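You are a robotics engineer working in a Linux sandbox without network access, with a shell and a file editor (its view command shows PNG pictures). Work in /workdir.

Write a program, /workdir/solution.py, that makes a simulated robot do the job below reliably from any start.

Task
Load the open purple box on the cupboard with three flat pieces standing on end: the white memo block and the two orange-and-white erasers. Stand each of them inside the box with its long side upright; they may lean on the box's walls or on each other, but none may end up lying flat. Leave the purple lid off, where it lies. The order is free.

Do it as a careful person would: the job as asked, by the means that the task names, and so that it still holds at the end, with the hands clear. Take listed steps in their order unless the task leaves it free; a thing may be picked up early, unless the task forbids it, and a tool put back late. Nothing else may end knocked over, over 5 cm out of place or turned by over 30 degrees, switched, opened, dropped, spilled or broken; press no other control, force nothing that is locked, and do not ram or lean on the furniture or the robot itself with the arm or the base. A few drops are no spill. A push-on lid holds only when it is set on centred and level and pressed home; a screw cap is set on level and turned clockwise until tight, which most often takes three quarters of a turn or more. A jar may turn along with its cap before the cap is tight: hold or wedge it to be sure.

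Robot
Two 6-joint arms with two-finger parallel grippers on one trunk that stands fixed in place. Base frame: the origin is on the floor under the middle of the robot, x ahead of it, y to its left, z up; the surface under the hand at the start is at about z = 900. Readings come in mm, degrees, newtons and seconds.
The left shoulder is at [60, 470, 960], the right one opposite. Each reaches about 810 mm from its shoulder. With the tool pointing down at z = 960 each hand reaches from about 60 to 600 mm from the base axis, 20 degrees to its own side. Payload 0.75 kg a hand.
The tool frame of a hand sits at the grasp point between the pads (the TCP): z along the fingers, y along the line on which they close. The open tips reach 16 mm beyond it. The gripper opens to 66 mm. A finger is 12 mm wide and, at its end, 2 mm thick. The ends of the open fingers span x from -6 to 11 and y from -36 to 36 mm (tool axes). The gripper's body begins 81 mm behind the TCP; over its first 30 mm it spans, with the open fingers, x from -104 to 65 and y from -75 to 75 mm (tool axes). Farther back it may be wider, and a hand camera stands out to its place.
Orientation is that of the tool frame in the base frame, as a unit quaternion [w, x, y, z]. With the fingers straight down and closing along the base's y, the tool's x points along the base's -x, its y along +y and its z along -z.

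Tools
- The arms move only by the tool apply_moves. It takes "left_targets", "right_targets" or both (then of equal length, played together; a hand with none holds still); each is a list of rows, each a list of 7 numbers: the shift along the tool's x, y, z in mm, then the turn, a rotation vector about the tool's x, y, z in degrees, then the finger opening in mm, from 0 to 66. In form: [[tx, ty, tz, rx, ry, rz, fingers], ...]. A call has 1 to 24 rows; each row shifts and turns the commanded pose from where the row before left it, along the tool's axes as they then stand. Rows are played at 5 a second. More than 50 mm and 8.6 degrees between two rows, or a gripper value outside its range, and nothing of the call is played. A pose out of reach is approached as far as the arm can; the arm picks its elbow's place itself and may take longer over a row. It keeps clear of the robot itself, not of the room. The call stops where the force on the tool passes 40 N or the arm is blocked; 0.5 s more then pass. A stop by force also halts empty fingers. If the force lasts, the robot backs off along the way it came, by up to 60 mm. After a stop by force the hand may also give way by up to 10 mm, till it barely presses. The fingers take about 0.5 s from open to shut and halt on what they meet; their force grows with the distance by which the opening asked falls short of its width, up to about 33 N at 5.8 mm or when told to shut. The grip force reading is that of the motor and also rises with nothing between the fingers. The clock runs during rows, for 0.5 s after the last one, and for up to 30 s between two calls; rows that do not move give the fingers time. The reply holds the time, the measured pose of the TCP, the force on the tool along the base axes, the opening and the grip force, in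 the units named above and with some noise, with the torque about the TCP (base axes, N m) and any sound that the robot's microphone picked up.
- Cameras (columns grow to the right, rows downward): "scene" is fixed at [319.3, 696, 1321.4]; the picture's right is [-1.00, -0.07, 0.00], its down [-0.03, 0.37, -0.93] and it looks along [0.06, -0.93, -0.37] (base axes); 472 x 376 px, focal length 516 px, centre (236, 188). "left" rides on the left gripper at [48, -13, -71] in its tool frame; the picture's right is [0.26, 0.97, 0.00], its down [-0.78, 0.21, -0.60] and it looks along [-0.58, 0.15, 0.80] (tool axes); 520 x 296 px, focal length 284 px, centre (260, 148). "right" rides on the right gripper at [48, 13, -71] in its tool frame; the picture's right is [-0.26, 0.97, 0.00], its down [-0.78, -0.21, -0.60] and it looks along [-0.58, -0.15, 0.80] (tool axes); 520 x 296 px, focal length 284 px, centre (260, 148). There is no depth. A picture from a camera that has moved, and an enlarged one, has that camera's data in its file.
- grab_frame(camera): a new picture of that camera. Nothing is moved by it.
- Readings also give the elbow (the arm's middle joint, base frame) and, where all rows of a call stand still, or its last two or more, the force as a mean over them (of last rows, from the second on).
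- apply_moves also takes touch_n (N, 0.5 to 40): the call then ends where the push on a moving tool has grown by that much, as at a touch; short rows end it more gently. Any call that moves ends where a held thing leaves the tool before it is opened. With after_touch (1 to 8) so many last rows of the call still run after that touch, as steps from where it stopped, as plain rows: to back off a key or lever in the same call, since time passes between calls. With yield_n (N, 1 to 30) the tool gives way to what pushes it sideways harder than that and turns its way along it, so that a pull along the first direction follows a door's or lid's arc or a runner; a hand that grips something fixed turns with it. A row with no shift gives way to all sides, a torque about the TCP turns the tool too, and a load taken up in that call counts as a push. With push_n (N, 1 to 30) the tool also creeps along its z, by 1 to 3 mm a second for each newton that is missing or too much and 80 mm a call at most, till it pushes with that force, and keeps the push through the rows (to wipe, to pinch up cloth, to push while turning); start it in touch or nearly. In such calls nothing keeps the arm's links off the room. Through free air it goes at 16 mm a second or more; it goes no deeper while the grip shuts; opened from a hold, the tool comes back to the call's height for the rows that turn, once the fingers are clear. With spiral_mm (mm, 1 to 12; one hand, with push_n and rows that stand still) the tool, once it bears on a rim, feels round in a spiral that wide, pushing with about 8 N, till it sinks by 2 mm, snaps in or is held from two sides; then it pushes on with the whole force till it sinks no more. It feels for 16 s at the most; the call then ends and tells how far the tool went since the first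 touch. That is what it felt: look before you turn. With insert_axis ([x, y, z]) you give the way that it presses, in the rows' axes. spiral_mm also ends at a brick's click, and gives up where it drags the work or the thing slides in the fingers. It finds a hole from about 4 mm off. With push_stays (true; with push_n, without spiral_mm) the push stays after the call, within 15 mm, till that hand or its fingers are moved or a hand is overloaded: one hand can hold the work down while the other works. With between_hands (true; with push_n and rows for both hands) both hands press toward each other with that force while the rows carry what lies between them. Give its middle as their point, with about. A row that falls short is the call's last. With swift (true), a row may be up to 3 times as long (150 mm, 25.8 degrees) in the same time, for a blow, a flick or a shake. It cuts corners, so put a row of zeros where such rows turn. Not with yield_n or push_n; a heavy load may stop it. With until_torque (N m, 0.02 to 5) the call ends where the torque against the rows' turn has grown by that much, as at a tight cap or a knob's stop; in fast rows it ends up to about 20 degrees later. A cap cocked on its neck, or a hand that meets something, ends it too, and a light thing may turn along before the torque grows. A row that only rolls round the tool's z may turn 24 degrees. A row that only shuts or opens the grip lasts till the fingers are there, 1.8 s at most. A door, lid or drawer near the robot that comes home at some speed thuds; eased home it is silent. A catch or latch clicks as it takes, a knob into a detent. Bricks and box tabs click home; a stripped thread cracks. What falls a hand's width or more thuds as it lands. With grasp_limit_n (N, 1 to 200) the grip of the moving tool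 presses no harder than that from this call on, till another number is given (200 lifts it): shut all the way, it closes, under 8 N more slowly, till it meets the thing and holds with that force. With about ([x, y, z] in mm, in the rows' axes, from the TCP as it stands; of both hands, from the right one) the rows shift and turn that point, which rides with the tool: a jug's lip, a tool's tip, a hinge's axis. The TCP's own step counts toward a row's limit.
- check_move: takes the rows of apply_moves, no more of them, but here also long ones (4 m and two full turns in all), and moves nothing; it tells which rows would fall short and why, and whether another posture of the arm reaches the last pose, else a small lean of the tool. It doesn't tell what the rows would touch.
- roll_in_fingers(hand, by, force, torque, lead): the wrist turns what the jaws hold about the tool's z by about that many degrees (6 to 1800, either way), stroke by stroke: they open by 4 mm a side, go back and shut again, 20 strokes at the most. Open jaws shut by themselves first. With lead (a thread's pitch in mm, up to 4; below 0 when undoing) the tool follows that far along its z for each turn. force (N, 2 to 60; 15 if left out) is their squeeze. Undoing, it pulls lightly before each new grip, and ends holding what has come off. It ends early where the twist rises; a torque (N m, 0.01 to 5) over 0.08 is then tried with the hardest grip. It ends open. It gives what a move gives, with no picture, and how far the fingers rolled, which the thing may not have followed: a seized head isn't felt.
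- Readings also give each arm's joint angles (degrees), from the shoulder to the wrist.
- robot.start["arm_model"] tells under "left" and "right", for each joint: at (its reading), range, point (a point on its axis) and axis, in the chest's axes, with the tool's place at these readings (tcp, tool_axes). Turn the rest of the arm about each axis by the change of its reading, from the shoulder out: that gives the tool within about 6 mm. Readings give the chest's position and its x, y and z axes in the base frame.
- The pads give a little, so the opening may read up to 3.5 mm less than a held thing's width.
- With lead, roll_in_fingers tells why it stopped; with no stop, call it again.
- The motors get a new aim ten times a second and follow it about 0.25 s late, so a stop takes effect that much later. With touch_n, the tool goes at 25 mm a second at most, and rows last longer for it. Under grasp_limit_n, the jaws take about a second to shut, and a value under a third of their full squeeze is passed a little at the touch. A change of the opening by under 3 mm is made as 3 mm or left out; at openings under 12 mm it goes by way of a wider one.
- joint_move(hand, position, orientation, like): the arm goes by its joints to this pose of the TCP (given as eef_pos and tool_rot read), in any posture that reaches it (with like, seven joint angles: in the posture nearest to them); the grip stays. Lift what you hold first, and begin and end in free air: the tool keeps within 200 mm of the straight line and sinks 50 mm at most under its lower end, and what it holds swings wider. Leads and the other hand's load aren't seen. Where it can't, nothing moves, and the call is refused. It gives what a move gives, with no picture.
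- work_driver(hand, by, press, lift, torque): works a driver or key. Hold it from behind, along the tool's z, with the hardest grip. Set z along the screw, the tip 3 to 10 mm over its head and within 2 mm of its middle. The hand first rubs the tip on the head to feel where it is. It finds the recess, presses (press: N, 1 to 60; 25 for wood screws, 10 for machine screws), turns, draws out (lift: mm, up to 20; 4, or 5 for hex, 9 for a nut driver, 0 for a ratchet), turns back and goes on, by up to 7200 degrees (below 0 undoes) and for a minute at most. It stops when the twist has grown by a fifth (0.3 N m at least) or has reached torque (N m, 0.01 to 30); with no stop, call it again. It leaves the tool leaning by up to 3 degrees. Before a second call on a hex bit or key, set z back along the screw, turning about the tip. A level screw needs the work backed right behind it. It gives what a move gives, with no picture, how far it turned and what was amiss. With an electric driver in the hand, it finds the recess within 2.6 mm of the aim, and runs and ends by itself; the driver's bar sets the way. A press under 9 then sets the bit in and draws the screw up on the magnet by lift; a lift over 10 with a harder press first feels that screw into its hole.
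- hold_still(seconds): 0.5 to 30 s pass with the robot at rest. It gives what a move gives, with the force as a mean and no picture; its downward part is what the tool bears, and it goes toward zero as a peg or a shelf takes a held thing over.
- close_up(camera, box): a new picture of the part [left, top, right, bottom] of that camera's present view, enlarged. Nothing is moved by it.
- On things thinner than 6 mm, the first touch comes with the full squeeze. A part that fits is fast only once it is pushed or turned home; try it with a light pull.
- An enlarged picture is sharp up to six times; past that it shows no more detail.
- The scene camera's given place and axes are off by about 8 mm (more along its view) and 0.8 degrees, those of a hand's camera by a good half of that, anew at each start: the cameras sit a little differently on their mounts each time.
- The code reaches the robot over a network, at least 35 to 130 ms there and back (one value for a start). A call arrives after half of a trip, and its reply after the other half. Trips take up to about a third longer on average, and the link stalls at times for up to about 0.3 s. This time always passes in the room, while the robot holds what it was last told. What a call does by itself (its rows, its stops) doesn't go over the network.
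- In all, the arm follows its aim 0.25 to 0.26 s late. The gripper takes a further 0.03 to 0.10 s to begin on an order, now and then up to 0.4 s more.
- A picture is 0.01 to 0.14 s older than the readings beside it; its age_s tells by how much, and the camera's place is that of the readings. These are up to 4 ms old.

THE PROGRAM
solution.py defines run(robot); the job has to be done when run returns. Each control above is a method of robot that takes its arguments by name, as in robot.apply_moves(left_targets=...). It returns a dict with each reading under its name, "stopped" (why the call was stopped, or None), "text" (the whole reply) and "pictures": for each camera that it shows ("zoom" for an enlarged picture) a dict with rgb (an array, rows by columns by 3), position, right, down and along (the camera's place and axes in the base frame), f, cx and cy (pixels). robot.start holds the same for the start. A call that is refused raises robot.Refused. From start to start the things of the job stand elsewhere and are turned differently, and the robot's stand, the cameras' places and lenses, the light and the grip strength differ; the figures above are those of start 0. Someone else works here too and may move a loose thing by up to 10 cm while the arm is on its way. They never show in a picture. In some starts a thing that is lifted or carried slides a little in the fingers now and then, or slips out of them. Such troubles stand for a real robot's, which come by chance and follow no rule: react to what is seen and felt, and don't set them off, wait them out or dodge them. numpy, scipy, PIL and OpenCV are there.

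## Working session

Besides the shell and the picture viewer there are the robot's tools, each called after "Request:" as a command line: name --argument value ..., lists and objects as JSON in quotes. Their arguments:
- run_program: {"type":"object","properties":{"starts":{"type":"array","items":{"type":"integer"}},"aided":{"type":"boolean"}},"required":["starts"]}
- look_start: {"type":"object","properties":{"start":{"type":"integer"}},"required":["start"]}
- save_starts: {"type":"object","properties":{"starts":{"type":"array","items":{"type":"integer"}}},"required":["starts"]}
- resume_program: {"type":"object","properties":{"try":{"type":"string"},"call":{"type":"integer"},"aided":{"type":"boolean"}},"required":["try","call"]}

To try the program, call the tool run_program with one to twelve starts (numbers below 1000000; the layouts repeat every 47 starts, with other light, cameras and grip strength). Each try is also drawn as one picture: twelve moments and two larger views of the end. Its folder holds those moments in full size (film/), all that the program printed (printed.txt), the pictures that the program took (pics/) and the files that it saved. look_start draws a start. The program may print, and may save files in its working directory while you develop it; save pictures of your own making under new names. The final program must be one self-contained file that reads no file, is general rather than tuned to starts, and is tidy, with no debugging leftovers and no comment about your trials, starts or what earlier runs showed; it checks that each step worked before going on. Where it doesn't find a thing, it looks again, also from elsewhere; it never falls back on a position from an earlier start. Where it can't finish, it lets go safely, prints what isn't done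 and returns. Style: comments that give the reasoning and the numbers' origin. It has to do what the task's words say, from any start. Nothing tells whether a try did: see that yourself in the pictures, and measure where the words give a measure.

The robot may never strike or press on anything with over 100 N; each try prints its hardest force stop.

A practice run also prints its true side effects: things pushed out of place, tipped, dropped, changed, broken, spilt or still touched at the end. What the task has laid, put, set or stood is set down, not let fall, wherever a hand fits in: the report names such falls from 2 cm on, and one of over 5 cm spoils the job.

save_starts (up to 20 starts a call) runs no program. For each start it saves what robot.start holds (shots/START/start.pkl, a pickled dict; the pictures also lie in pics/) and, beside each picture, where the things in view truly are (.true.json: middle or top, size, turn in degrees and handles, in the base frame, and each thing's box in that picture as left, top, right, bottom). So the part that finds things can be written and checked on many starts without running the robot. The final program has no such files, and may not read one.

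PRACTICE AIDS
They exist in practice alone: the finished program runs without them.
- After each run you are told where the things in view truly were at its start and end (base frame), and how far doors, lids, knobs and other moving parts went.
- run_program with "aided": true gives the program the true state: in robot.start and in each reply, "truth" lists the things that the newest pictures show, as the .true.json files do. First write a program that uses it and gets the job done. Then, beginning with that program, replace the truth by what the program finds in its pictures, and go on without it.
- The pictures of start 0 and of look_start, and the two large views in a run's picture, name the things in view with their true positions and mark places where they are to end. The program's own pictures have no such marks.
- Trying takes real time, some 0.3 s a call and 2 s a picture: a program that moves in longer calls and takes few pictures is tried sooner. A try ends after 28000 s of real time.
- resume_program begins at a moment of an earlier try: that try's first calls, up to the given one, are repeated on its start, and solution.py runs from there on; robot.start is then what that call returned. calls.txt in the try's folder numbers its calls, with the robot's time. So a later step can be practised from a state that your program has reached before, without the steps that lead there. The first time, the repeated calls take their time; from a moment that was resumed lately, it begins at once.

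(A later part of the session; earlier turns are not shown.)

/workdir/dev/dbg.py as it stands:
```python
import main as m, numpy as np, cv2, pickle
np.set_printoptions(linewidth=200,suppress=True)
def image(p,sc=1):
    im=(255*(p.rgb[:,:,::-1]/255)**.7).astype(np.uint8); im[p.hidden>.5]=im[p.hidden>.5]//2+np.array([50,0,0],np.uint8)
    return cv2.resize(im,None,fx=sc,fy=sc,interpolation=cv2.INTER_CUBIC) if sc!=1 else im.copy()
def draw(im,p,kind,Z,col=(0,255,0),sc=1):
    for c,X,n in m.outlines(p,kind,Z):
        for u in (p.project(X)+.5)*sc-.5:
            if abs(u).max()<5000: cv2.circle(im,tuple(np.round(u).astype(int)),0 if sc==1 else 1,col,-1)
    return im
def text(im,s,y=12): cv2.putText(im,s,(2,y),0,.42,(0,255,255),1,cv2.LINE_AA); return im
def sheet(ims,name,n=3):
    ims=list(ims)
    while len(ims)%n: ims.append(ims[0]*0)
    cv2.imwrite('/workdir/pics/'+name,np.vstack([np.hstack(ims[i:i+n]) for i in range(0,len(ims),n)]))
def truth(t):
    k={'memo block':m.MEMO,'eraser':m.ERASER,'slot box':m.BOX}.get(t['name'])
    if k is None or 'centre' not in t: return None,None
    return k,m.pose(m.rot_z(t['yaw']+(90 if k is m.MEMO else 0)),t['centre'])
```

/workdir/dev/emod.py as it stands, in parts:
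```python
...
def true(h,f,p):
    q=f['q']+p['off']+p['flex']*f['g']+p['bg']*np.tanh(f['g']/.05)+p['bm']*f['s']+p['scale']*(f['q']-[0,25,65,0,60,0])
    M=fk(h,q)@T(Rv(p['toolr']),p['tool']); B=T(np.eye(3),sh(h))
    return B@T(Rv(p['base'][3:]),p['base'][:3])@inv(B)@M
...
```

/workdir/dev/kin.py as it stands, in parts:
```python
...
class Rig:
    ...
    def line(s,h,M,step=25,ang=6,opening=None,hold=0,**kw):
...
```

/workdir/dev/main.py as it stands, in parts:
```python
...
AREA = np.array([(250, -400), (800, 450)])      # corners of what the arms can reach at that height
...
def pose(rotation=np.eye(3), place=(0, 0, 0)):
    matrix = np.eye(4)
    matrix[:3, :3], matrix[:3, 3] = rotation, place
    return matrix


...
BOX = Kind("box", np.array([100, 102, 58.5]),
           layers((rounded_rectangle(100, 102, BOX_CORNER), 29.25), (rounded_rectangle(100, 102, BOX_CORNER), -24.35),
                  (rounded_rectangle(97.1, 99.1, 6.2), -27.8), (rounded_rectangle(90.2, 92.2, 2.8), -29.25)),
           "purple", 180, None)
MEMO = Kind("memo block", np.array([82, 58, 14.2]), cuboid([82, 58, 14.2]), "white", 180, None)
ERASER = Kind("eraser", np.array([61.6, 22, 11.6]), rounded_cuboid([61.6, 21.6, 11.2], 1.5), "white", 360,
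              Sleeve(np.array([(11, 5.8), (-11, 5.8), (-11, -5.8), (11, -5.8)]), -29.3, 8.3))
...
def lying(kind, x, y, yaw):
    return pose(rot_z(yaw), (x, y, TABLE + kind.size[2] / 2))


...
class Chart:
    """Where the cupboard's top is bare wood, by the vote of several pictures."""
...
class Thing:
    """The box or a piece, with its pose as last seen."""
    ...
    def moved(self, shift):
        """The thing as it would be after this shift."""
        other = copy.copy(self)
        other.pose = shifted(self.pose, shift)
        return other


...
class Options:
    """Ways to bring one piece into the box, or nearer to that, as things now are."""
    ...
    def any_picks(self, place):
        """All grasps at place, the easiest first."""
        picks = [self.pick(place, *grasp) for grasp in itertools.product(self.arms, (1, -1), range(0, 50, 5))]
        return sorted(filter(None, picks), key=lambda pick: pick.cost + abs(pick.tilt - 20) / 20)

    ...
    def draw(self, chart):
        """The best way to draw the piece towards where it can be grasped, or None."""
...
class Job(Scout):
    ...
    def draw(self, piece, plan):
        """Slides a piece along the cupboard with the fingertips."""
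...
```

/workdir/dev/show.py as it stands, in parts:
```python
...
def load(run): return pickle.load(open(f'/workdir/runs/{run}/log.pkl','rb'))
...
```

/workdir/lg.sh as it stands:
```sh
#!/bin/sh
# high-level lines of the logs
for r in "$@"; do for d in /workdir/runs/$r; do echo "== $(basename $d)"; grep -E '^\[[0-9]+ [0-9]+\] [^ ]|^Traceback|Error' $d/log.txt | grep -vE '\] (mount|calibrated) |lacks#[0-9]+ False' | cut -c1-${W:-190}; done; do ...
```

```bash
cd /workdir; W=200 ./lg.sh '047_*'
```

```text
== 047_start328
[129 131] SLIDE [ 588.5 -201.9  928.8] yaw 55.1 tilt 0.2 -> [-30.1  10.9] head 55 tilt 20 cost 2.5
[186 215] slid [ 558.5 -190.9  928.1] yaw 55.3 tilt 0.5 [-28.6  10.6   0. ]
[186 215] PICK eraser right 1 37.5 cost 0.3
[204 262] hold#70 True 0.89/0.67 [-2.7  0.3  2.  -0.5  0.9 -0.1] at [408.1 -69.8 906.1] yaw 50.2 tilt 0.2 w 21.1 m[727,-210,907] t0; e[549,-57,906] t0; e[401,-71,906] t0;
[205 264] hoist [[385.0, -97.0, 958.0], [425.0, -197.0, 958.0], [425.0, -197.0, 1038.0]] 0.0s
[206 266] STOP time_s: 266.2
[206 266] TROUBLE in send the right arm stopped in row 3 (right hand): the held thing left the tool; the commanded pose is now the measured one
[206 266] RECOVER m[727,-210,907] t0; e[549,-57,906] t0; e[393,-79,906] t0;
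[213 275] PICK eraser right 1 37.5 cost 0.3
[228 319] hoist [[379.0, -104.0, 957.0], [439.0, -184.0, 957.0], [439.0, -184.0, 1037.0]] 0.0s
[233 324] hold#82 True 0.93/0.63 [ 1.9  0.4 -2.6  0.   0.3 -0.5] at [ 455.6 -164.  1022.9] yaw 49.8 tilt 1.0 w 20.8 m[727,-210,907] t0; e[549,-57,906] t0; e[451,-162,1023] t1;
[245 339] LOOK FAILED #90 box
[253 350] lowered [ 2.4  0.6  3.9  0.7 -0.7 -0.9]
[253 350] let go [ 596.1 -171.4  939. ] yaw -122.7 tilt 87.5 q [83. 37.]
[262 359] PUT done m[727,-210,907] t0; e[549,-57,906] t0; e[589,-170,935] t90;
[294 392] DRAW [556.3 -57.4 905.8] yaw 94.0 tilt 0.0 -> [518.6 -24.7] open 7
[310 440] drawn [543.9 -46.6 905.6] yaw 94.2 tilt 0.5
[342 473] DRAW [543.9 -46.6 905.6] yaw 94.2 tilt 0.5 -> [424.2 -55.4] open 43
[359 523] drawn [431.9 -55.  905.6] yaw 93.8 tilt 0.3
[359 523] PICK eraser right 1 30.0 cost 1.1
[374 549] hoist [[435.0, -85.0, 957.0], [435.0, -185.0, 957.0], [435.0, -185.0, 1037.0]] 0.2s
[379 555] hold#133 True 0.99/0.63 [ 2.4  0.8 -3.3 -1.4  1.  -0.9] at [ 432.7 -164.2 1027.2] yaw 94.9 tilt 2.1 w 20.8 m[727,-210,907] t0; e[428,-161,1026] t1; e[589,-170,935] t90;
[391 569] hold#140 True 0.97/0.65 [-1.2 -0.3  2.   0.1 -1.1  0.2] at [ 569.6 -213.4  998.9] yaw 128.7 tilt 84.9 w 20.8 m[727,-210,907] t0; e[564,-213,999] t85; e[589,-170,935] t90;
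[392 569] LOOK FAILED #141 box
[399 579] lowered [ 1.4 -0.9  0.4 -0.7 -0.5  0.1]
[399 579] let go [ 578.7 -224.2  935.1] yaw 139.0 tilt 87.4 q [60. 83.]
[408 589] PUT done m[727,-210,907] t0; e[572,-222,935] t90; e[589,-170,935] t90;
[408 589] PICK memo block right 1 32.5 cost 2.7
[429 612] hoist [[698.0, -234.0, 960.0], [658.0, -254.0, 960.0], [658.0, -254.0, 1040.0]] 0.7s
[454 641] lowered [ 1.4  0.5 -0.4  0.3 -0.6  0.2]
[454 641] let go [ 571.3 -174.8  945.3] yaw -110.8 tilt 88.6 q [93. 34.]
[463 649] PUT done m[564,-175,945] t90; e[572,-222,935] t90; e[589,-170,935] t90;
[472 652] standing#176 False eras 0.66/1.00 [ 595.6 -170.7  934.2] lean 0
[473 652] fallen#177 False 0.66/1.00 [ 595.6 -170.7  934.2] yaw -93.1 tilt 89.6
[479 656] standing#181 False eras None [ 595.3 -170.7  934.8] lean 0
[480 656] fallen#182 False None [ 595.3 -170.7  934.8] yaw -22.4 tilt 90.1
[488 663] inspected, unseen []
== 047_start375
[129 139] SLIDE [ 588.  -201.3  928.4] yaw 55.0 tilt 0.1 -> [-30.1  10.9] head 55 tilt 20 cost 2.2
[182 222] slid [ 559.  -190.7  928.9] yaw 55.1 tilt 0.4 [-28.3   9.3   0. ]
[182 222] PICK eraser right 1 32.5 cost 0.2
[198 268] hold#70 True 0.80/0.65 [-3.7 -0.6  4.5 -1.1 -1.3 -1.3] at [409.4 -68.2 904. ] yaw 51.3 tilt 1.3 w 21.1 m[727,-211,907] t0; e[549,-57,906] t0; e[400,-71,906] t0;
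[199 270] hoist [[385.0, -95.0, 957.0], [425.0, -195.0, 957.0], [425.0, -195.0, 1037.0]] 0.0s
[204 276] hold#72 True 0.67/0.62 [ 3.4  0.9 -5.   0.9  1.6  0.9] at [ 443.6 -178.1 1023.1] yaw 49.8 tilt 0.7 w 21.1 m[727,-211,907] t0; e[549,-57,906] t0; e[438,-178,1022] t1;
[216 291] hold#79 True 0.96/0.78 [-2.7 -0.8  2.3 -0.1 -0.3  0.7] at [ 582.5 -193.8  996.4] yaw 133.6 tilt 85.5 w 21.1 m[727,-211,907] t0; e[549,-57,906] t0; e[577,-195,996] t86;
[217 291] LOOK FAILED #80 box
[225 302] lowered [ 2.   0.   0.5 -0.4 -0.4  0.4]
[225 302] let go [ 595.5 -204.3  935.2] yaw 146.3 tilt 87.1 q [62. 74.]
[234 312] PUT done m[727,-211,907] t0; e[549,-57,906] t0; e[589,-204,935] t90;
[266 344] DRAW [555.1 -56.4 905.8] yaw 94.2 tilt 0.0 -> [517.3 -23.7] open 7
[282 396] drawn [485.7   6.  905.7] yaw 94.8 tilt 0.8
[282 396] PICK eraser right 1 32.5 cost 0.2
[296 421] hold#107 True 0.94/0.63 [ 1.7  0.4 -4.  -0.4  2.3 -0.4] at [486.4   4.2 907.2] yaw 95.0 tilt 1.1 w 21.1 m[727,-211,907] t0; e[482,7,906] t0; e[589,-204,935] t90;
[297 423] hoist [[489.0, -23.0, 956.0], [469.0, -63.0, 956.0], [469.0, -63.0, 1036.0]] 0.8s
[314 446] LOOK FAILED #117 box
[322 458] lowered [ 0.9  1.8  2.8  1.2 -0.6 -0.3]
[322 458] let go [ 572.7 -155.   938.3] yaw -130.5 tilt 87.8 q [89. 32.]
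[331 468] PUT done m[727,-211,907] t0; e[566,-155,935] t90; e[589,-203,935] t90;
[363 502] SLIDE [ 558.2 -191.   929.5] yaw 55.0 tilt 0.4 -> [12.3 18.4] head 55 tilt 20 cost 27.6
[418 604] slid [ 570.2 -172.3  928.8] yaw 55.0 tilt 0.2 [-16.1  27.3   0. ]
[418 604] PICK memo block right 1 32.5 cost 2.6
[437 625] hoist [[697.0, -233.0, 960.0], [657.0, -253.0, 960.0], [657.0, -253.0, 1040.0]] 0.9s
[448 641] hold#159 True 1.00/0.81 [ 1.9 -0.1  4.1  0.   7.   0. ] at [ 529.8 -142.4 1032.9] yaw -30.7 tilt 94.8 w 57.1 m[525,-143,1033] t95; e[578,-137,935] t90; e[601,-185,935] t90;
[454 645] hold#163 True 1.00/0.80 [-4.3  0.1  4.   0.   0.2 -0.3] at [ 577.2 -177.  1007.6] yaw 146.3 tilt 88.0 w 57.1 m[572,-177,1007] t88; e[578,-137,935] t90; e[601,-185,935] t90;
[465 659] lowered [ 1.8  1.8  0.2 -0.6 -1.1  0.6]
[465 659] let go [ 590.5 -182.6  944.5] yaw 136.9 tilt 89.3 q [51. 80.]
[474 668] PUT done m[585,-182,945] t90; e[579,-137,935] t90; e[601,-185,935] t90;
[482 674] standing#175 False eras None [ 607.9 -185.8  935.8] lean 1
[483 674] fallen#176 False None [ 607.9 -185.8  935.8] yaw -168.4 tilt 89.5
[491 678] inspected, unseen []
== 047_start46
[129 130] SLIDE [ 587.6 -201.5  928.6] yaw 55.0 tilt 0.2 -> [-24.5  20.6] head 55 tilt 20 cost 2.0
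[180 208] slid [ 560.9 -178.5  929. ] yaw 54.6 tilt 0.2 [-24.5  20.5   0. ]
[180 208] PICK eraser right 1 32.5 cost 0.2
[199 257] hoist [[385.0, -95.0, 957.0], [445.0, -175.0, 957.0], [445.0, -175.0, 1037.0]] 0.0s
[217 276] LOOK FAILED #82 box
[226 288] lowered [ 1.4 -1.1  0.2 -0.2 -0.7  0.1]
[226 288] let go [ 596.9 -193.4  934.9] yaw 140.7 tilt 87.2 q [57. 77.]
[235 297] PUT done m[727,-211,907] t0; e[549,-57,906] t0; e[590,-193,935] t90;
[267 328] DRAW [554.5 -56.9 905.8] yaw 94.2 tilt 0.0 -> [516.6 -24.2] open 7
[284 380] LOOK FAILED #100 eraser
[284 380] drawn [516.5 -24.  905.8] yaw 94.2 tilt 0.0
[291 389] PICK eraser right 1 30.0 cost 1.2
[310 421] hoist [[488.0, -25.0, 957.0], [408.0, -185.0, 957.0], [408.0, -185.0, 1037.0]] 0.8s
[327 445] LOOK FAILED #121 box
[335 456] lowered [ 1.3  0.9 -0.4  0.4 -0.6  0.1]
[335 456] let go [ 574.9 -143.8  934.8] yaw -119.5 tilt 87.2 q [92. 28.]
[344 465] PUT done m[727,-211,907] t0; e[569,-146,935] t90; e[590,-193,935] t90;
[376 498] SLIDE [ 560.7 -179.1  929.6] yaw 54.6 tilt 0.2 -> [8.5 7.3] head 55 tilt 20 cost 28.8
[429 593] slid [ 569.4 -174.6  929.1] yaw 53.2 tilt 0.2 [-13.8  25.9   0. ]
[429 593] PICK memo block right 1 32.5 cost 3.6
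[443 612] STOP time_s: 612.1
[443 612] TROUBLE in send the right arm stopped in row 3 (right hand): the force on the tool passed its limit at 40 N (the readings are from after the stop); the commanded pose is now the measured one
[446 616] inched right [-3.7 -0.7 -5.9 -0.3  0.7 -0. ]
[448 618] STOP time_s: 618.2
[448 618] TROUBLE in send the right arm stopped in row 3 (right hand): the force on the tool passed its limit at 40 N (the readings are from after the stop); the commanded pose is now the measured one
[451 622] inched right [-3.1 -1.1 -5.4  0.2  1.6 -0.7]
[454 623] TROUBLE in pick the memo block can't be taken as planned
[454 623] RECOVER m[728,-207,907] t0; e[580,-143,935] t90; e[599,-190,935] t90;
[487 656] SLIDE [ 569.4 -174.6  929.1] yaw 53.2 tilt 0.2 -> [-18.2 -25.9] head -37 tilt 20 cost 32.1
[548 755] slid [ 551.4 -197.2  929.2] yaw 53.1 tilt 0.0 [-32.2   2.1   0. ]
[580 784] SLIDE [ 551.4 -197.2  929.2] yaw 53.1 tilt 0.0 -> [26.6 29.4] head -37 tilt 20 cost 32.5
[631 878] slid [ 576.6 -168.3  929. ] yaw 52.7 tilt 0.2 [-6.3 30.9  0. ]
[663 908] PICK memo block right 1 32.5 cost 7.0
[682 928] hoist [[664.0, -240.0, 1040.0]] 0.9s
[685 931] hold#224 True 0.94/0.81 [ 1.1 -0.2  1.7  0.4  3.4  0.5] at [ 691.  -220.8 1028. ] yaw 33.4 tilt 3.8 w 57.0 m[684,-223,1028] t4; e[587,-138,935] t90; e[606,-185,935] t90;
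[705 955] lowered [ 0.6  1.2  0.6 -0.4 -0.5  0.4]
[705 955] let go [ 590.3 -185.2  944.9] yaw 143.2 tilt 88.6 q [51. 81.]
[714 964] PUT done m[584,-186,945] t90; e[587,-138,935] t90; e[606,-185,935] t90;
[722 969] standing#243 False eras None [ 612.6 -185.   935.6] lean 1
[723 969] fallen#244 False None [ 612.6 -185.   935.6] yaw -151.1 tilt 89.6
[731 973] standing#250 False eras None [ 612.7 -184.6  934.6] lean 2
[732 973] fallen#251 False None [ 612.7 -184.6  934.6] yaw -165.2 tilt 89.0
[738 979] standing#255 False eras None [ 612.6 -184.6  934.8] lean 2
[739 979] fallen#256 False None [ 612.6 -184.6  934.8] yaw -147.8 tilt 89.4
[745 985] standing#260 False eras None [ 612.5 -184.4  934.7] lean 2
[746 985] fallen#261 False None [ 612.5 -184.4  934.7] yaw -155.2 tilt 89.1
[752 991] standing#265 False eras None [ 612.6 -184.6  935.1] lean 2
[753 991] fallen#266 False None [ 612.6 -184.6  935.1] yaw -145.1 tilt 89.3
[760 1000] standing#269 False eras 0.86/0.80 [ 612.6 -184.1  935. ] lean 1
[761 1000] fallen#270 False 0.86/0.80 [ 612.6 -184.1  935. ] yaw -140.3 tilt 89.7
[766 1006] standing#273 False eras 0.87/0.73 [ 612.7 -184.5  934.6] lean 1
[767 1006] fallen#274 False 0.87/0.73 [ 612.7 -184.5  934.6] yaw -152.7 tilt 89.5
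[772 1012] standing#277 False eras 0.58/0.80 [ 612.3 -184.9  934.5] lean 1
[773 1012] fallen#278 False 0.58/0.80 [ 612.3 -184.9  934.5] yaw -151.6 tilt 89.6
[806 1054] inspected, unseen ['eraser']
```

View /workdir/runs/047_start46/film.png

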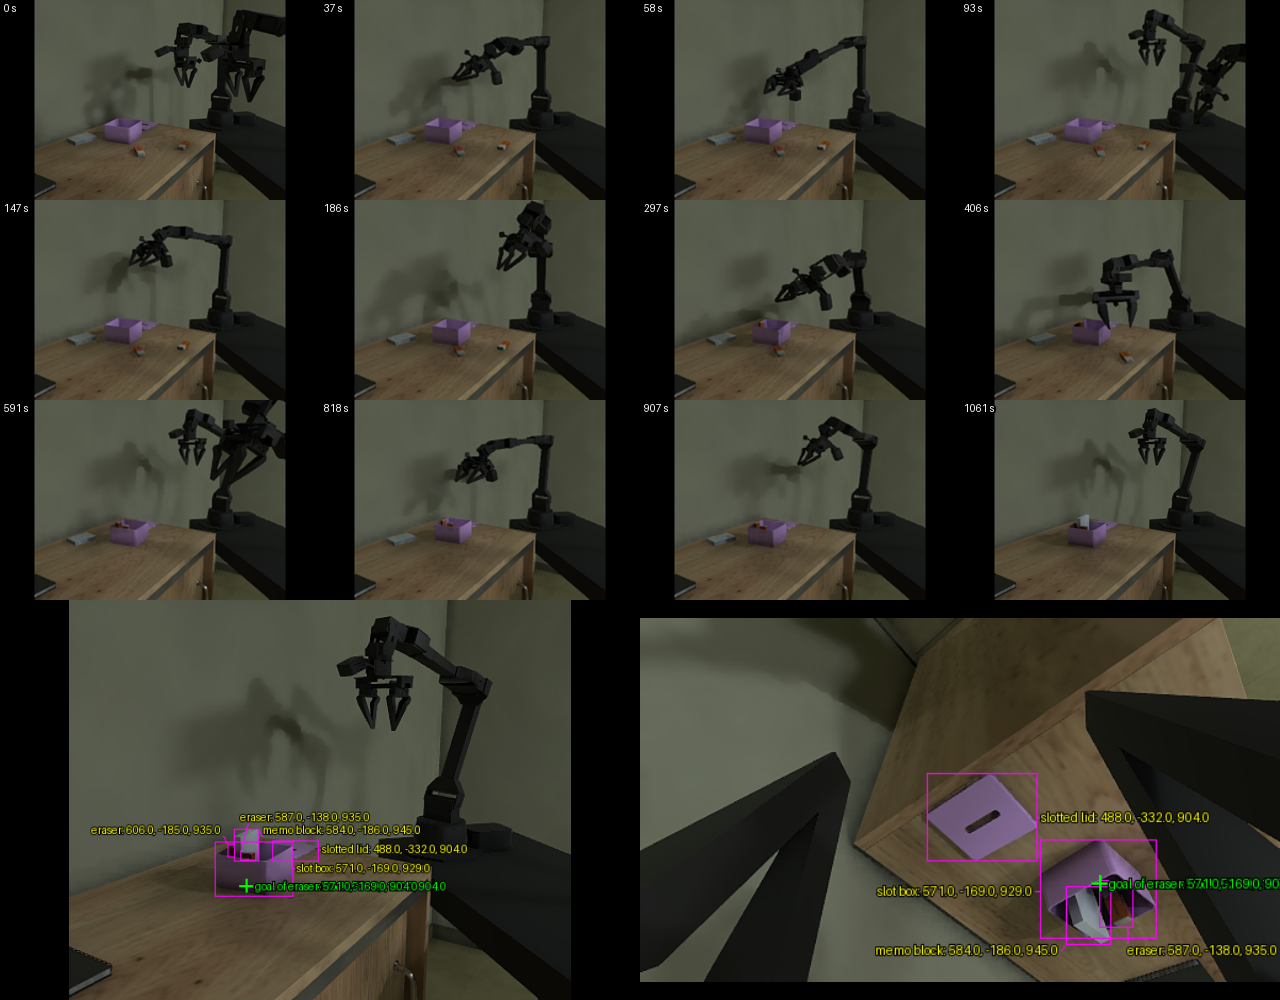

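```bash
cd /workdir; awk -F'[][ ]' '$2>=129 && $2<=150' runs/047_start46/log.txt | cut -c1-220; echo ...; awk -F'[][ ]' '$2>=429 && $2<=456' runs/047_start46/log.txt | cut -c1-220; echo ...; awk -F'[][ ]' '$2>=663 && $2<=686' runs/047_start46/log.txt | cut -c1-220; cat dev/t25.py
```

```text
[129 130] SLIDE [ 587.6 -201.5  928.6] yaw 55.0 tilt 0.2 -> [-24.5  20.6] head 55 tilt 20 cost 2.0
[131 148]   jump right [ 523.2 -269.1 1164. ] q [ 22.  -2.  86.   5.  46. 173.] dq [-0.1  0.1 -0.4  0.6 -0.4 -0.1]
[133 148]  seen#52 right box 0.96/1.00 spot 0 dc 0.9 [ 587.3 -199.8  929.3] yaw 55.0 tilt 0.1 d [-0.4  1.7  0.7]
[135 152]   jump right [ 547.4 -167.3 1014.5] q [ 29.  33.  54.   9.  77. -27.] dq [-0.   0.  -0.5  0.6  0.5 -0.3]
[136 154]   grip right 24 24.0 0.1
[137 156]   move right [ 545.7 -170.5  993.6] err [ 1.2 -1.9 -6.8 -0.9 -0.1  0.3] q [ 29.  32.  60.   7.  72. -28.] F [24.3, 12.3, 4.5]
[138 157]   move right [ 548.4 -169.1  988.6] err [-1.2  1.7  2.  -0.1  0.2 -0.2] q [ 29.  33.  58.   8.  73. -27.] F [-21.0, -11.9, -7.0]
[138 157]   settle right [-1.2  1.7  2.  -0.1  0.2 -0.2]
[139 159]   move right [ 548.4 -169.1  961.6] err [-1.4  0.9  0.7  0.5  0.4 -0.3] q [ 29.  33.  63.   9.  68. -28.] F [3.5, 2.5, 6.8]
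[139 159]   settle right [-1.4  0.9  0.7  0.5  0.4 -0.3]
[140 162]   grip right 0 2.4 13.6
[141 166]   move right [ 522.4 -147.6  962.3] err [ 0.  -0.1 -0.1 -0.2 -0.1  0.1] q [ 32.  30.  67.   8.  66. -25.] F [22.6, 14.0, 2.0]
[142 168]   grip right 24 24.3 0.0
[143 170]   move right [ 522.3 -148.  1012.2] err [-0.1 -0.1  0.6 -0.4  0.1  0.5] q [ 32.  30.  58.   7.  75. -24.] F [-20.0, -13.3, -8.2]
[144 173]   grip right 66.0 66.0 0.0
[146 177]   jump right [ 503.5 -248.5 1147.9] q [ 25.  -3.  91.   4.  44. 173.] dq [-0.1 -0.2  0.  -0.   0.1 -0.1]
[148 177]  seen#54 right box 0.96/1.00 spot 4 dc 0.4 [ 560.9 -178.5  929. ] yaw 54.6 tilt 0.2 d [-1.9  0.8 -0.3]
[150 182]   jump right [ 449.7 -209.2 1161.7] q [  49.   -3.   90.  -46.   61. -119.] dq [0.  0.2 0.1 0.3 0.1 0.3]
...
[429 593] slid [ 569.4 -174.6  929.1] yaw 53.2 tilt 0.2 [-13.8  25.9   0. ]
[429 593]  make_way True 33s
[429 593] PICK memo block right 1 32.5 cost 3.6
[431 599]   jump left [ 270.2  380.3 1163.3] q [-25. -21.  91.   4. 111.  -4.] dq [ 0.3  0.1  0.3 -0.3 -0.   0.2]
[433 602]   jump right [ 674.3 -248.6  988.5] q [ 17.  44.  42.   9.  65. -20.] dq [ 0.1  0.3 -0.5  0.   0.4  0.2]
[434 603]   grip right 66.0 66.0 0.0
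[436 603]  seen#152 right memo block 1.00/0.76 spot 1 dc 1.1 [ 732.7 -209.9  907.3] yaw 34.8 tilt 0.3 d [-0.4 -0.3  0.2]
[437 606]   move right [ 701.7 -231.3  940.3] err [-0.9 -3.4 -1.6 -0.1  0.4 -0. ] q [ 18.  56.  28.   9.  67. -19.] F [-32.2, -10.4, -4.6]
[438 607]   move right [ 698.9 -232.2  945.3] err [-0.6  2.2 -6.7 -0.2  0.6  0. ] q [ 18.  56.  28.   8.  67. -18.] F [4.8, 1.5, -7.4]
[439 608]   move right [ 701.7 -231.3  940.3] err [-1.4  2.4  0.2  0.3 -0.1  0.1] q [ 18.  56.  28.   9.  66. -18.] F [-25.8, -8.6, -1.3]
[439 608]   settle right [-1.4  2.4  0.2  0.3 -0.1  0.1]
[441 608]  seen#154 right memo block 0.92/1.00 spot 1 dc 3.3 [ 733.6 -209.4  907.6] yaw 34.9 tilt 0.1 d [1.  0.5 0.3]
[442 610]   move right [ 706.2 -228.5  920.3] err [ 1.2  1.5  2.8  0.2 -0.1 -0.2] q [ 18.  60.  24.   9.  66. -18.] F [-16.6, -5.0, 0.7]
[443 612] STOP time_s: 612.1
[443 612]   text stops so far: 1, the hardest at 40 N | stopped in row 3 (right hand): the force on the tool passed its limit at 40 N (the readings are from after the stop); the commanded pose is now the measured one
[443 612] TROUBLE in send the right arm stopped in row 3 (right hand): the force on the tool passed its limit at 40 N (the readings are from after the stop); the commanded pose is now the measured one
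[444 613]   text stops so far: 1, the hardest at 40 N
[446 616] inched right [-3.7 -0.7 -5.9 -0.3  0.7 -0. ]
[446 616]   move right [ 703.4 -229.4  925.3] err [-3.7 -0.7 -5.9 -0.3  0.7 -0. ] q [ 18.  56.  32.   9.  63. -19.] F [4.0, 1.8, 15.2]
[447 617]   move right [ 706.2 -228.5  920.3] err [-3.2 -0.5 -0.5  0.1  0.5 -0.7] q [ 18.  57.  30.   9.  64. -18.] F [-31.0, -10.1, 5.2]
[448 618] STOP time_s: 618.2
[448 618]   text stops so far: 2, the hardest at 40 N | stopped in row 3 (right hand): the force on the tool passed its limit at 40 N (the readings are from after the stop); the commanded pose is now the measured one
[448 618] TROUBLE in send the right arm stopped in row 3 (right hand): the force on the tool passed its limit at 40 N (the readings are from after the stop); the commanded pose is now the measured one
[449 619]   text stops so far: 2, the hardest at 40 N
[451 622] inched right [-3.1 -1.1 -5.4  0.2  1.6 -0.7]
[451 622]   move right [ 703.4 -229.4  925.3] err [-3.1 -1.1 -5.4  0.2  1.6 -0.7] q [ 18.  57.  29.   9.  65. -18.] F [-19.0, -7.0, 13.9]
[452 623]   move right [ 706.2 -228.5  920.3] err [-1.2 -1.5 -1.  -0.2  0.  -0.3] q [ 18.  58.  29.   8.  64. -18.] F [-1.2, -0.7, 10.5]
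[452 623]   settle right [-1.2 -1.5 -1.  -0.2  0.  -0.3]
[454 623]  seen#156 right memo block 0.83/0.90 spot 8 dc 0.1 [ 735.3 -206.4  907. ] yaw 32.6 tilt 0.1 d [ 1.6  3.  -0.6]
[454 623] TROUBLE in pick the memo block can't be taken as planned
[454 623] RECOVER m[728,-207,907] t0; e[580,-143,935] t90; e[599,-190,935] t90;
[455 626]   move right [ 662.2 -243.9 1060. ] err [  2.6   1.9 -18.4  -0.4   0.9  -0.3] q [ 18.  46.  27.   7.  78. -16.] F [-3.7, -1.0, 1.0]
...
[663 908] PICK memo block right 1 32.5 cost 7.0
[665 913]   jump right [ 674.4 -243.8  987.1] q [ 18.  44.  42.   7.  65. -16.] dq [ 0.2  0.1  0.1 -0.4  0.2  0.2]
[666 914]   grip right 66.0 66.0 0.0
[668 914]  seen#216 right memo block 1.00/0.83 spot 8 dc 0.5 [ 734.8 -206.6  907.3] yaw 32.6 tilt 0.2 d [-0.5 -0.2  0.3]
[669 917]   move right [ 703.  -226.8  940.3] err [ 1.7 -0.8  7.1 -0.2 -0.6  0.1] q [ 19.  58.  22.   6.  69. -15.] F [3.0, 0.5, 5.0]
[670 918]   move right [ 700.1 -227.8  945.3] err [-2.7 -0.9 -7.9 -0.7  1.   0. ] q [ 19.  56.  29.   7.  67. -15.] F [15.2, 4.9, -3.2]
[671 919]   move right [ 703.  -226.8  940.3] err [-2.2  0.9 -9.4 -0.3  1.5 -0.4] q [ 19.  59.  24.   7.  69. -14.] F [-28.0, -8.8, -1.3]
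[672 921]   move right [ 700.1 -227.8  945.3] err [ 1.5  2.1  3.3  0.4 -0.5 -0. ] q [ 19.  56.  27.   7.  67. -15.] F [-3.2, -1.2, -8.0]
[673 922]   move right [ 703.  -226.8  940.3] err [-0.8  0.6  4.1  0.4 -0.6 -0. ] q [ 19.  56.  28.   7.  66. -15.] F [6.3, 2.2, 6.5]
[673 922]   settle right [-0.8  0.6  4.1  0.4 -0.6 -0. ]
[675 922]  seen#218 right memo block 0.87/0.90 spot 8 dc 0.6 [ 734.9 -206.2  907.3] yaw 32.7 tilt 0.2 d [0.2 0.3 0. ]
[676 924]   move right [ 706.8 -224.3  920.1] err [ 1.4 -1.1 -0.6  0.1 -0.3 -0.2] q [ 19.  59.  26.   7.  64. -15.] F [-27.4, -9.8, -1.3]
[676 924]   settle right [ 1.4 -1.1 -0.6  0.1 -0.3 -0.2]
[678 924]  seen#220 right memo block 0.84/0.86 spot 8 dc 0.8 [ 735.5 -206.1  907.3] yaw 32.7 tilt 0.1 d [ 0.5  0.1 -0. ]
[679 926]   grip right 0 57.0 25.9
[681 926]  hold#222 True 0.41/0.80 [-1.6  0.4  0.6 -0.6  0.3 -0.7] at [ 737.1 -205.7  907.6] yaw 33.4 tilt 0.2 w 57.0 m[730,-207,907] t0; e[587,-138,935] t90; e[606,-185,935] t90;
[682 928]   move right [ 703.8 -226.5  940.2] err [ 0.5 -0.1  0.9  0.4 -0.3 -0.4] q [ 19.  57.  25.   7.  67. -15.] F [-0.2, -0.6, -9.1]
[682 928] hoist [[664.0, -240.0, 1040.0]] 0.9s
[683 931]   move right [ 663.9 -239.8 1040.2] err [-1.   0.4  2.1  0.1 -0.   0.4] q [ 19.  43.  33.   7.  74. -15.] F [-0.1, 0.6, -9.2]
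[685 931] hold#224 True 0.94/0.81 [ 1.1 -0.2  1.7  0.4  3.4  0.5] at [ 691.  -220.8 1028. ] yaw 33.4 tilt 3.8 w 57.0 m[684,-223,1028] t4; e[587,-138,935] t90; e[606,-185,935] t90;
from t23 import *
import time
for things in([box],[box]+er):
    t0=time.time(); o=Options(arms,memo,box,things); chart.clear_under(memo); p=o.slide(chart,np.zeros(3))
    print(p and (p.shift.round(),p.start[:3,3].round(),bearing(p.start[:,2]),np.degrees(np.arccos(-p.start[2,2])),p.cost,p.arm.solve(p.start).round()),time.time()-t0)
    if p:
        b=box.moved(p.shift); o=Options(arms,memo,b,[b]+[t.moved(p.shift) for t in things[1:]]); d=o.direct(memo.pose); print(d.tilt,d.cost,clearance([d.grasp],66,[b])); d=o.draw(chart); print(d and (d.cost,(d.finish-d.start)[:3,3]))
```

```bash
cd /workdir; cat src/c_vision.py | sed -n 255,351p; grep -h make_way runs/047_*/log.txt
```

```text
        The score is the share of its colours inside its outline less that just outside."""
        middle = self.cells(resting(kind, end, *place, 0)[None, :3, 3])[0]
        solids = [(self.colour("bright" if kind is MEMO and not end else kind.colour, .4), kind.hull)]
        if kind.sleeve:
            section, first, last = kind.sleeve
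            solids.append((self.colour("orange", .4), layers((section, first), (section, last))[:, [2, 0, 1]]))
        yaws, maps = np.arange(0, 90 if kind is BOX else kind.symmetry, 10), []
        for yaw in yaws:
            drawn = [self.cells(carry(resting(kind, end, *place, yaw), points)) - middle for _, points in solids]
            half = min(int(np.abs(drawn[0]).max()) + 4, 60)
            stencil = np.zeros((2 * half + 1,) * 2, np.uint8)
            for label, cells in enumerate(drawn, 1):
                fill_hull(stencil, cells + half, label)
            border = (cv2.dilate(stencil, np.ones((5, 5), np.uint8)) > 0) & (stencil == 0)
            border = border / max(border.sum(), 1)
            maps.append(sum(cv2.filter2D(colour, -1, (stencil == label) / np.count_nonzero(stencil) - border,
                                         borderType=cv2.BORDER_REPLICATE)
                            for label, (colour, _) in enumerate(solids, 1)))
        return np.max(maps, 0), yaws[np.argmax(maps, 0)]


def search(picture, kind, low, high, end=0):
    """Poses between the corners low and high where the thing may rest on the cupboard, best first."""
    height, length = resting(kind, end, 0, 0, 0)[2, 3], kind.size[0]
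    cell = length / 25
    plan = Overhead(picture, height, np.subtract(low, length), np.add(high, length), cell)
    if not plan.known.any():
        return []
    score, _ = plan.scores(kind, end, plan.low + np.argwhere(plan.known).mean(0)[::-1] * cell)
    found = []
    for _ in range(4):
        _, best, _, spot = cv2.minMaxLoc(score)
        if best < .25:
            break
        cv2.circle(score, spot, 12, -1, -1)
        # How much of its sides a thing shows depends on where it is, so score it again there.
        place = plan.low + np.array(spot) * cell
        near = Overhead(picture, height, place - 1.8 * length, place + 1.8 * length, cell)
        local, yaws = near.scores(kind, end, place)
        around = np.zeros(local.shape, np.uint8)
        cv2.circle(around, (len(local) // 2,) * 2, 10, 1, -1)
        _, best, _, spot = cv2.minMaxLoc(local, around)
        place = near.low + np.array(spot) * cell
        if best > .35 and all(np.linalg.norm(place - other[:2, 3]) > kind.size[1] for _, other in found):
            found.append((best, resting(kind, end, *place, yaws[spot[::-1]])))
    return [place for _, place in sorted(found, key=lambda entry: -entry[0])]


class Chart:
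    """Where the cupboard's top is bare wood, by the vote of several pictures."""

    CELL = 3

    def __init__(self, pictures):
        plans = [Overhead(picture, TABLE, *AREA, self.CELL) for picture in pictures]
        wood, views = sum(plan.colour("wood", 0) for plan in plans), sum(plan.known for plan in plans)
        self.bare = cv2.medianBlur((wood > .6 * np.maximum(views, 1)).astype(np.uint8), 5)
        # The whole top is the hull of the largest bare patch.
        _, labels = cv2.connectedComponents(self.bare)
        self.top = np.zeros_like(self.bare)
        if labels.any():
            fill_hull(self.top, np.argwhere(labels == np.bincount(labels[labels > 0]).argmax())[:, ::-1])

    def depth_in(self, mask, points):
        """How far points lie inside one of the two maps."""
        cells = (points[None, :, :2] - AREA[0]) / self.CELL
        return sample(cv2.distanceTransform(mask, cv2.DIST_L2, 3), cells)[0] * self.CELL

    def is_on_top(self, place):
        return self.depth_in(self.top, place[None, :3, 3])[0] > 10

    def clear_under(self, piece):
        """The wood that a piece and its shadow hide is bare once it is gone."""
        corners = carry(piece.pose, cuboid(piece.kind.size + 24))
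        fill_hull(self.bare, (corners[:, :2] - AREA[0]) / self.CELL)

    def refuges(self, place):
        """Shifts from place, the best first, to where a piece could fall without harm: it may
        tumble a hand's width, and should neither go over an edge nor land on anything."""
        shifts = np.array(list(itertools.product(range(-160, 161, 20), range(-160, 161, 20), [0])))
        inside, room = self.depth_in(self.top, place + shifts), self.depth_in(self.bare, place + shifts)
        worth = np.minimum(inside, 150) + np.minimum(room, 70) / 2 - np.linalg.norm(shifts, axis=1) / 4
        order = np.argsort(-worth)
        return shifts[order[:np.flatnonzero(~shifts[order].any(1))[0]]]      # those better than staying

    def is_bare(self, points):
        """Whether all under the hull of these points is."""
        cells = (points[:, :2] - AREA[0]) / self.CELL
        mask = np.zeros_like(self.bare)
        fill_hull(mask, cells)
        return (cells > 0).all() and (cells < self.bare.shape[::-1]).all() and self.bare[mask > 0].all()

    def has_room(self, kind, place):
        """Whether a piece can be laid there, with 18 mm all round for the fingers."""
        return self.is_bare(carry(place, cuboid(kind.size + 36)))


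[186 215]  make_way True 13s
[186 215]  make_way False 38s
[213 275]  make_way False 36s
[182 222]  make_way True 15s
[182 222]  make_way False 38s
[418 604]  make_way True 31s
[180 208]  make_way True 13s
[180 208]  make_way False 37s
[429 593]  make_way True 33s
[548 755]  make_way True 22s
[631 878]  make_way True 27s
```

```bash
cd /workdir/dev; cat t23.py; ls ../shots | tr '\n' ' '; ls ../shots/0 ../shots/0/pics; cat ../shots/0/pics/*scene.true.json | head -60; ls *.py
```

```text
"layout 46: why no way to the memo"
from t20 import *
import main as M
def chart_for(angle,flat=()):
    c=Chart.__new__(Chart); xs,ys=np.meshgrid(*(np.arange(a,b,3) for a,b in AREA.T))
    P=np.dstack([xs,ys])@rot_z(angle)[:2,:2]
    c.top=((P[...,0]>292)&(P[...,0]<743)&(P[...,1]>flat[0])).astype(np.uint8); c.bare=c.top.copy()
    for t in flat[1:]: fill_hull(c.bare,(t[:,:2]-AREA[0])/3,0)
    return c
box=Thing(BOX,lying(BOX,581,-201,-125)); memo=Thing(MEMO,lying(MEMO,727,-211,34))
er=[st(ERASER,589,-161,60),st(ERASER,601,-236,-30)]
chart=chart_for(-45,(30,carry(lying(BOX,488,-332,-45),cuboid(BOX.size+4)),carry(box.pose,cuboid(BOX.size+6))))
if __name__=='__main__':
  for things in([box],[box]+er):
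    o=Options(arms,memo,box,things); print('picks',len(o.any_picks(memo.pose)),'draw',o.draw(chart))
    for arm in arms:
        for t in touches(arm,memo):
            print(arm.name,t.hooked,'head %.0f tilt %.0f'%(bearing(t.tool[:,2]),np.degrees(np.arccos(-t.tool[2,2]))),np.round(t.tool[:3,3]),'cost %.1f'%t.cost,'room %.1f'%clearance([t.tool],t.opening,things))
    for tilt in range(20,50,5):
        p=memo.pose@grasp_frame(MEMO,1,tilt); q=arms[1].solve(p,5); print(tilt,q is not None and q.round(),clearance([p],66,things))
0 1 10 11 12 13 15 16 17 18 19 3 4 6 7 8 9 ../shots/0:
pics
start.pkl

../shots/0/pics:
000_left.json
000_left.png
000_left.true.json
000_right.json
000_right.png
000_right.true.json
000_scene.json
000_scene.png
000_scene.true.json
{"time_s": 0.0, "things": [{"name": "memo block", "centre": [479.0, 24.0, 907.0], "size": [58.0, 82.0, 14.0], "yaw": 42.0, "tilt": 0, "foot_top_z": [900.0, 914.0], "box": [131, 262, 192, 304]}, {"name": "eraser", "centre": [353.0, 144.0, 906.0], "size": [62.0, 22.0, 12.0], "yaw": 24.0, "tilt": 0, "foot_top_z": [900.0, 912.0], "box": [214, 321, 264, 348]}, {"name": "eraser", "centre": [429.0, -72.0, 906.0], "size": [62.0, 22.0, 12.0], "yaw": 106.0, "tilt": 0, "foot_top_z": [900.0, 912.0], "box": [193, 243, 211, 266]}, {"name": "slot box", "centre": [540.0, -116.0, 929.0], "size": [100.0, 102.0, 59.0], "yaw": 82.0, "tilt": 0, "foot_top_z": [900.0, 959.0], "box": [103, 201, 178, 258]}, {"name": "slotted lid", "centre": [580.0, -240.0, 904.0], "size": [100.0, 102.0, 8.0], "yaw": 0.0, "tilt": 0, "foot_top_z": [900.0, 908.0]}, {"name": "notebook", "centre": [580.0, 330.0, 906.0], "size": [155.0, 210.0, 13.0], "yaw": 90.0, "tilt": 0, "foot_top_z": [900.0, 913.0]}]}col.py
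dbg.py
e1.py
e2.py
e3.py
e4.py
e5.py
e_p1.py
e_p2.py
emod.py
extra.py
feat.py
ffit.py
fit1.py
fit2.py
fr.py
fr2.py
fv.py
j1.py
j2.py
j3.py
j4.py
kin.py
main.py
probe_drag.py
probe_drag2.py
probe_release.py
probe_replay.py
probe_upend.py
show.py
shp.py
sub.py
t1.py
t10.py
t11.py
t12.py
t13.py
t14.py
t15.py
t16.py
t17.py
t18.py
t19.py
t2.py
t20.py
t21.py
t22.py
t23.py
t24.py
t25.py
t26.py
t27.py
t3.py
t4.py
t5.py
t6.py
t7.py
t8.py
t9.py
vis.py
wrap.py
wrapper.py
```

```bash
cd /workdir/dev; cat t20.py | head -40; echo; cat t27.py; ls ../runs/046_start40; cat ../runs/046_start40/printed.txt; ls ../runs | wc -l; ls ../runs/040* | head -30
```

```text
"why puts fail"
from dbg import *
import types,collections,itertools
from main import *
START=pickle.load(open('../shots/0/start.pkl','rb'))
arms=[Arm(types.SimpleNamespace(start=START),n) for n in('left','right')]
def st(kind,x,y,h): t=Thing(kind,shifted(upright(kind,1,h,0),(x,y,904))); t.standing=True; return t
def why(arm,kind,hold,stand,things,margin=1):
    down, bend = stand.place @ inverse(hold), 5 + 7 * margin
    if arm.solve(down,bend) is None: return 'down'
    forward = rot_z(stand.heading)[:, 0]; rise = np.array([0, 0, BOX.size[2] - BOX_FLOOR + 13])
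    off = arm.within_reach(shifted(down, (0, 0, 22)), bend); ready = arm.within_reach(shifted(down, rise + (0, 0, 20) - 75 * forward))
    for setback in (12, 24, 36, 48):
        entry = shifted(down, rise - setback * forward); way = way_through(ready, entry, down)
        if any(arm.solve(tool, bend) is None for tool in way): continue
        lim=1+1.5*margin
        if clearance([down], release_for(kind), things[:1])<lim: return 'hand-box at down'
        if clearance([down], release_for(kind), things)<lim: return 'hand-piece at down'
        if clearance(way_through(down, off, entry), release_for(kind), things)<lim: return 'leaving'
        if clearance(way, kind.size[1], things[:1], (kind, hold))<lim: return 'way box sb%d'%setback
        if clearance(way, kind.size[1], things, (kind, hold))<lim: return 'way piece sb%d'%setback
        return 'OK'
    return 'way reach'
if __name__=='__main__':
  for name,box,others in [('253',Thing(BOX,lying(BOX,684.4,-71.8,60.5)),[st(ERASER,658.8,-81.5,23)]),('260',Thing(BOX,lying(BOX,668.4,-92.9,158.7)),[st(ERASER,692.1,-92.4,42)]),('253e',Thing(BOX,lying(BOX,684.4,-71.8,60.5)),[])]:
    S=stands(ERASER,1,box,others); print(name,len(S))
    for tilt in range(15,55,5):
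        hold=inverse(grasp_frame(ERASER,1,tilt)); b=best_put(arms[1],ERASER,hold,S,[box]+others)
        print(' ',tilt,b and ('%.1f'%b.cost,np.round((b.stand.place-box.pose)[:2,3]),round(b.stand.heading)),dict(collections.Counter(why(arms[1],ERASER,hold,s,[box]+others) for s in S)))

"BODY over scene pictures, aligned on the dark silhouette of the fingers"
from t20 import *
import sys,glob,cv2
from scipy.optimize import minimize
BOXES=[((-25,-75,-112),(25,75,-81)),((-25,-64,-81),(25,64,-50)),((25,-32,-100),(65,32,-60)),((-108,-25,-140),(-25,25,-96))]
ims=[]
for s in sys.argv[1:]:
    S=pickle.load(open(f'../shots/{s}/start.pkl','rb')); shot=S['pictures']['scene']; p=Picture(shot); cam=camera_frame(shot)
    g=p.rgb.mean(2); dark=cv2.GaussianBlur((g<.45*np.median(g)).astype(np.float32),(0,0),1)
    arm=min((Arm(types.SimpleNamespace(start=S),n) for n in('left','right')),key=lambda a:np.linalg.norm(a.tool()[:3,3]-cam[:3,3]))
    T=inverse(cam)@arm.tool(); F=np.vstack([edge_points(finger(k,66)[:8],4) for k in(-1,1)])
    tips=np.array([(x,k*34,z) for k in(-1,1) for x,z in((4,20),(4,22),(14,16),(-6,16),(-12,0),(17,0))])
    def sc(v):
        X=nudged(T,v); return -sample(dark,p.project(carry(X,F))[None]).mean()+.7*sample(dark,p.project(carry(X,tips))[None]).mean()+(v[:3]@v[:3])/40000+(v[3:]@v[3:])/2000
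    v=min((np.array([a,b,0,0,0,c]) for a in range(-30,31,2) for b in range(-30,31,2) for c in(-4,-2,0,2,4)),key=sc); X=nudged(T,v)
    c=p.project(carry(X,np.array([-15,0,-60.]))); k=6; h=75
    M=np.array([[k,0,(h-c[0])*k],[0,k,(h-c[1])*k]])
    im=cv2.warpAffine((255*(p.rgb[:,:,::-1]/255)**.45).astype(np.uint8),M,(2*h*k,2*h*k),flags=cv2.INTER_CUBIC)
    for col,P in [((0,255,0),F)]+[(c_,edge_points(cuboid(np.subtract(b,a))+np.add(a,b)/2,2)) for (a,b),c_ in zip(BOXES,[(0,0,255),(255,0,0),(0,255,255),(255,0,255)])]:
        for u in p.project(carry(X,P))@M[:,:2].T+M[:,2]: cv2.circle(im,tuple(u.astype(int)),1,col,-1)
    ims.append(im); print(s,v)
sheet(ims,'m1.png',2)
calls.txt
film
film.png
pics
printed.txt
solution.py
All three pieces were stood in the box. The last look did not show one eraser.
169
../runs/040_start141:
calls.txt
chart143.png
chart239.png
chart273.png
chart308.png
chart343.png
chart377.png
chart411.png
film
film.png
log.pkl
log.txt
pics
printed.txt
solution.py

../runs/040_start147:
calls.txt
chart133.png
chart220.png
chart257.png
chart294.png
chart332.png
chart369.png
chart406.png
film
film.png
log.pkl
log.txt
```

Request:
save_starts --starts '[20,21,22,23,24,25,26,27,28,29,30,32,33,34]'

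```text
shots/20: start.pkl, pics/000_scene.true.json, pics/000_right.true.json, pics/000_left.true.json
shots/21: start.pkl, pics/000_scene.true.json, pics/000_right.true.json, pics/000_left.true.json
shots/22: start.pkl, pics/000_scene.true.json, pics/000_right.true.json, pics/000_left.true.json
shots/23: start.pkl, pics/000_scene.true.json, pics/000_right.true.json, pics/000_left.true.json
shots/24: start.pkl, pics/000_scene.true.json, pics/000_right.true.json, pics/000_left.true.json
shots/25: start.pkl, pics/000_scene.true.json, pics/000_right.true.json, pics/000_left.true.json
shots/26: start.pkl, pics/000_scene.true.json, pics/000_right.true.json, pics/000_left.true.json
shots/27: start.pkl, pics/000_scene.true.json, pics/000_right.true.json, pics/000_left.true.json
shots/28: start.pkl, pics/000_scene.true.json, pics/000_right.true.json, pics/000_left.true.json
shots/29: start.pkl, pics/000_scene.true.json, pics/000_right.true.json, pics/000_left.true.json
shots/30: start.pkl, pics/000_scene.true.json, pics/000_right.true.json, pics/000_left.true.json
shots/32: start.pkl, pics/000_scene.true.json, pics/000_right.true.json, pics/000_left.true.json
shots/33: start.pkl, pics/000_scene.true.json, pics/000_right.true.json, pics/000_left.true.json
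shots/34: start.pkl, pics/000_scene.true.json, pics/000_right.true.json, pics/000_left.true.json
```

Request:
save_starts --starts '[36,37,39,40,41,42,43,44,45,46]'

```text
shots/36: start.pkl, pics/000_scene.true.json, pics/000_right.true.json, pics/000_left.true.json
shots/37: start.pkl, pics/000_scene.true.json, pics/000_right.true.json, pics/000_left.true.json
shots/39: start.pkl, pics/000_scene.true.json, pics/000_right.true.json, pics/000_left.true.json
shots/40: start.pkl, pics/000_scene.true.json, pics/000_right.true.json, pics/000_left.true.json
shots/41: start.pkl, pics/000_scene.true.json, pics/000_right.true.json, pics/000_left.true.json
shots/42: start.pkl, pics/000_scene.true.json, pics/000_right.true.json, pics/000_left.true.json
shots/43: start.pkl, pics/000_scene.true.json, pics/000_right.true.json, pics/000_left.true.json
shots/44: start.pkl, pics/000_scene.true.json, pics/000_right.true.json, pics/000_left.true.json
shots/45: start.pkl, pics/000_scene.true.json, pics/000_right.true.json, pics/000_left.true.json
shots/46: start.pkl, pics/000_scene.true.json, pics/000_right.true.json, pics/000_left.true.json
```

```bash
cd /workdir/dev; cat > t28.py <<'EOF'
"all layouts: does the box (or the box 10 mm taller) bar the way to a piece?"
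from t20 import *
import json,glob,os,time,sys
def layout(s):
    T={}
    for f in glob.glob(f'../shots/{s}/pics/*.true.json'):
        for t in json.load(open(f))['things']:
            if 'centre' in t: T[(t['name'],tuple(t['centre']))]=t
    out=[]
    for (n,c),t in T.items():
        k={'memo block':MEMO,'eraser':ERASER,'slot box':BOX}.get(n)
        if k: out.append(Thing(k,lying(k,c[0],c[1],t['yaw']+(90 if k is MEMO else 0))))
    return out
def bare():
    c=Chart.__new__(Chart); xs,ys=np.meshgrid(*(np.arange(a,b,3) for a,b in AREA.T))
    c.top=np.ones(xs.shape,np.uint8); c.bare=c.top.copy(); return c
if __name__=='__main__':
  for s in sorted(map(int,os.listdir('../shots'))):
    L=layout(s); box=[t for t in L if t.kind is BOX]
    if not box: print(s,'no box'); continue
    box=box[0]; line=[]
    for p in L:
        if p is box: continue
        r=[]
        for things in([box],[box,box.moved((0,0,10))]):
            o=Options(arms,p,box,things); k=o.any_picks(p.pose)
            r.append('%d'%len(k) if k else 'draw' if o.draw(bare()) else 'NONE')
        line.append(p.kind.name[0]+':'+'/'.join(r))
    print(s,np.round(box.pose[:2,3]),' '.join(line),flush=True)
EOF
timeout 570 python3 t28.py
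```

```text
0 [ 540. -116.] m:8/8 e:20/20 e:9/7
1 [621. -45.] m:2/2 e:23/23 e:9/9
3 [576. -11.] m:draw/draw e:12/12 e:26/26
4 [639.   8.] m:3/3 e:10/10 e:15/15
6 [499.  42.] m:draw/draw e:16/16 e:21/21
7 [544.  50.] m:18/18 e:21/21 e:19/19
8 [640.  99.] m:9/9 e:21/21 e:13/13
9 [560.  88.] m:9/4 e:20/20 e:12/12
10 [509.  33.] m:8/8 e:11/10 e:16/16
11 [561. -46.] m:9/9 e:10/10 e:20/20
12 [633. 139.] m:8/8 e:19/19 e:20/20
13 [557. -22.] m:2/2 e:10/10 e:15/15
15 [590.  28.] m:18/18 e:9/4 e:20/20
16 [ 661. -133.] m:12/12 e:25/25 e:9/9
17 [617. -23.] m:18/18 e:17/17 e:18/18
18 [681. -62.] m:13/13 e:10/10 e:15/15
19 [491.  78.] m:draw/draw e:16/16 e:16/16
20 [396. 120.] m:9/9 e:18/18 e:1/draw
21 [590.  42.] m:9/9 e:18/18 e:19/19
22 [546. -67.] m:11/11 e:7/7 e:18/18
23 [ 648. -104.] m:6/6 e:19/19 e:19/19
24 [612. -25.] m:draw/draw e:9/9 e:18/18
25 [669. -86.] m:16/16 e:12/12 e:9/9
26 [536.  21.] m:3/3 e:12/10 e:16/15
27 [669.  79.] m:18/18 e:9/9 e:9/9
28 [523.  12.] m:18/18 e:18/6 e:12/12
29 no box
30 [663.  36.] m:12/12 e:9/9 e:19/19
32 [471. 173.] m:3/3 e:16/15 e:9/9
33 [546. -86.] m:9/9 e:17/17 e:12/10
34 [588. -62.] m:18/18 e:18/18 e:19/19
36 [577. -55.] m:18/18 e:9/4 e:14/14
37 [645. -34.] m:9/9 e:9/9 e:12/12
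39 [471. 161.] m:4/4 e:18/18 e:25/25
40 [663. -48.] m:12/12 e:8/8 e:15/15
41 [560.  28.] m:14/14 e:8/7 e:21/21
42 [481. -68.] m:13/13 e:9/9 e:9/9
43 [660. -56.] m:18/18 e:9/9 e:16/16
44 [673. -83.] m:7/7 e:8/8 e:18/18
45 [569.   0.] m:9/9 e:19/19 e:12/12
46 [ 581. -201.] m:NONE/NONE e:draw/draw e:9/9
```

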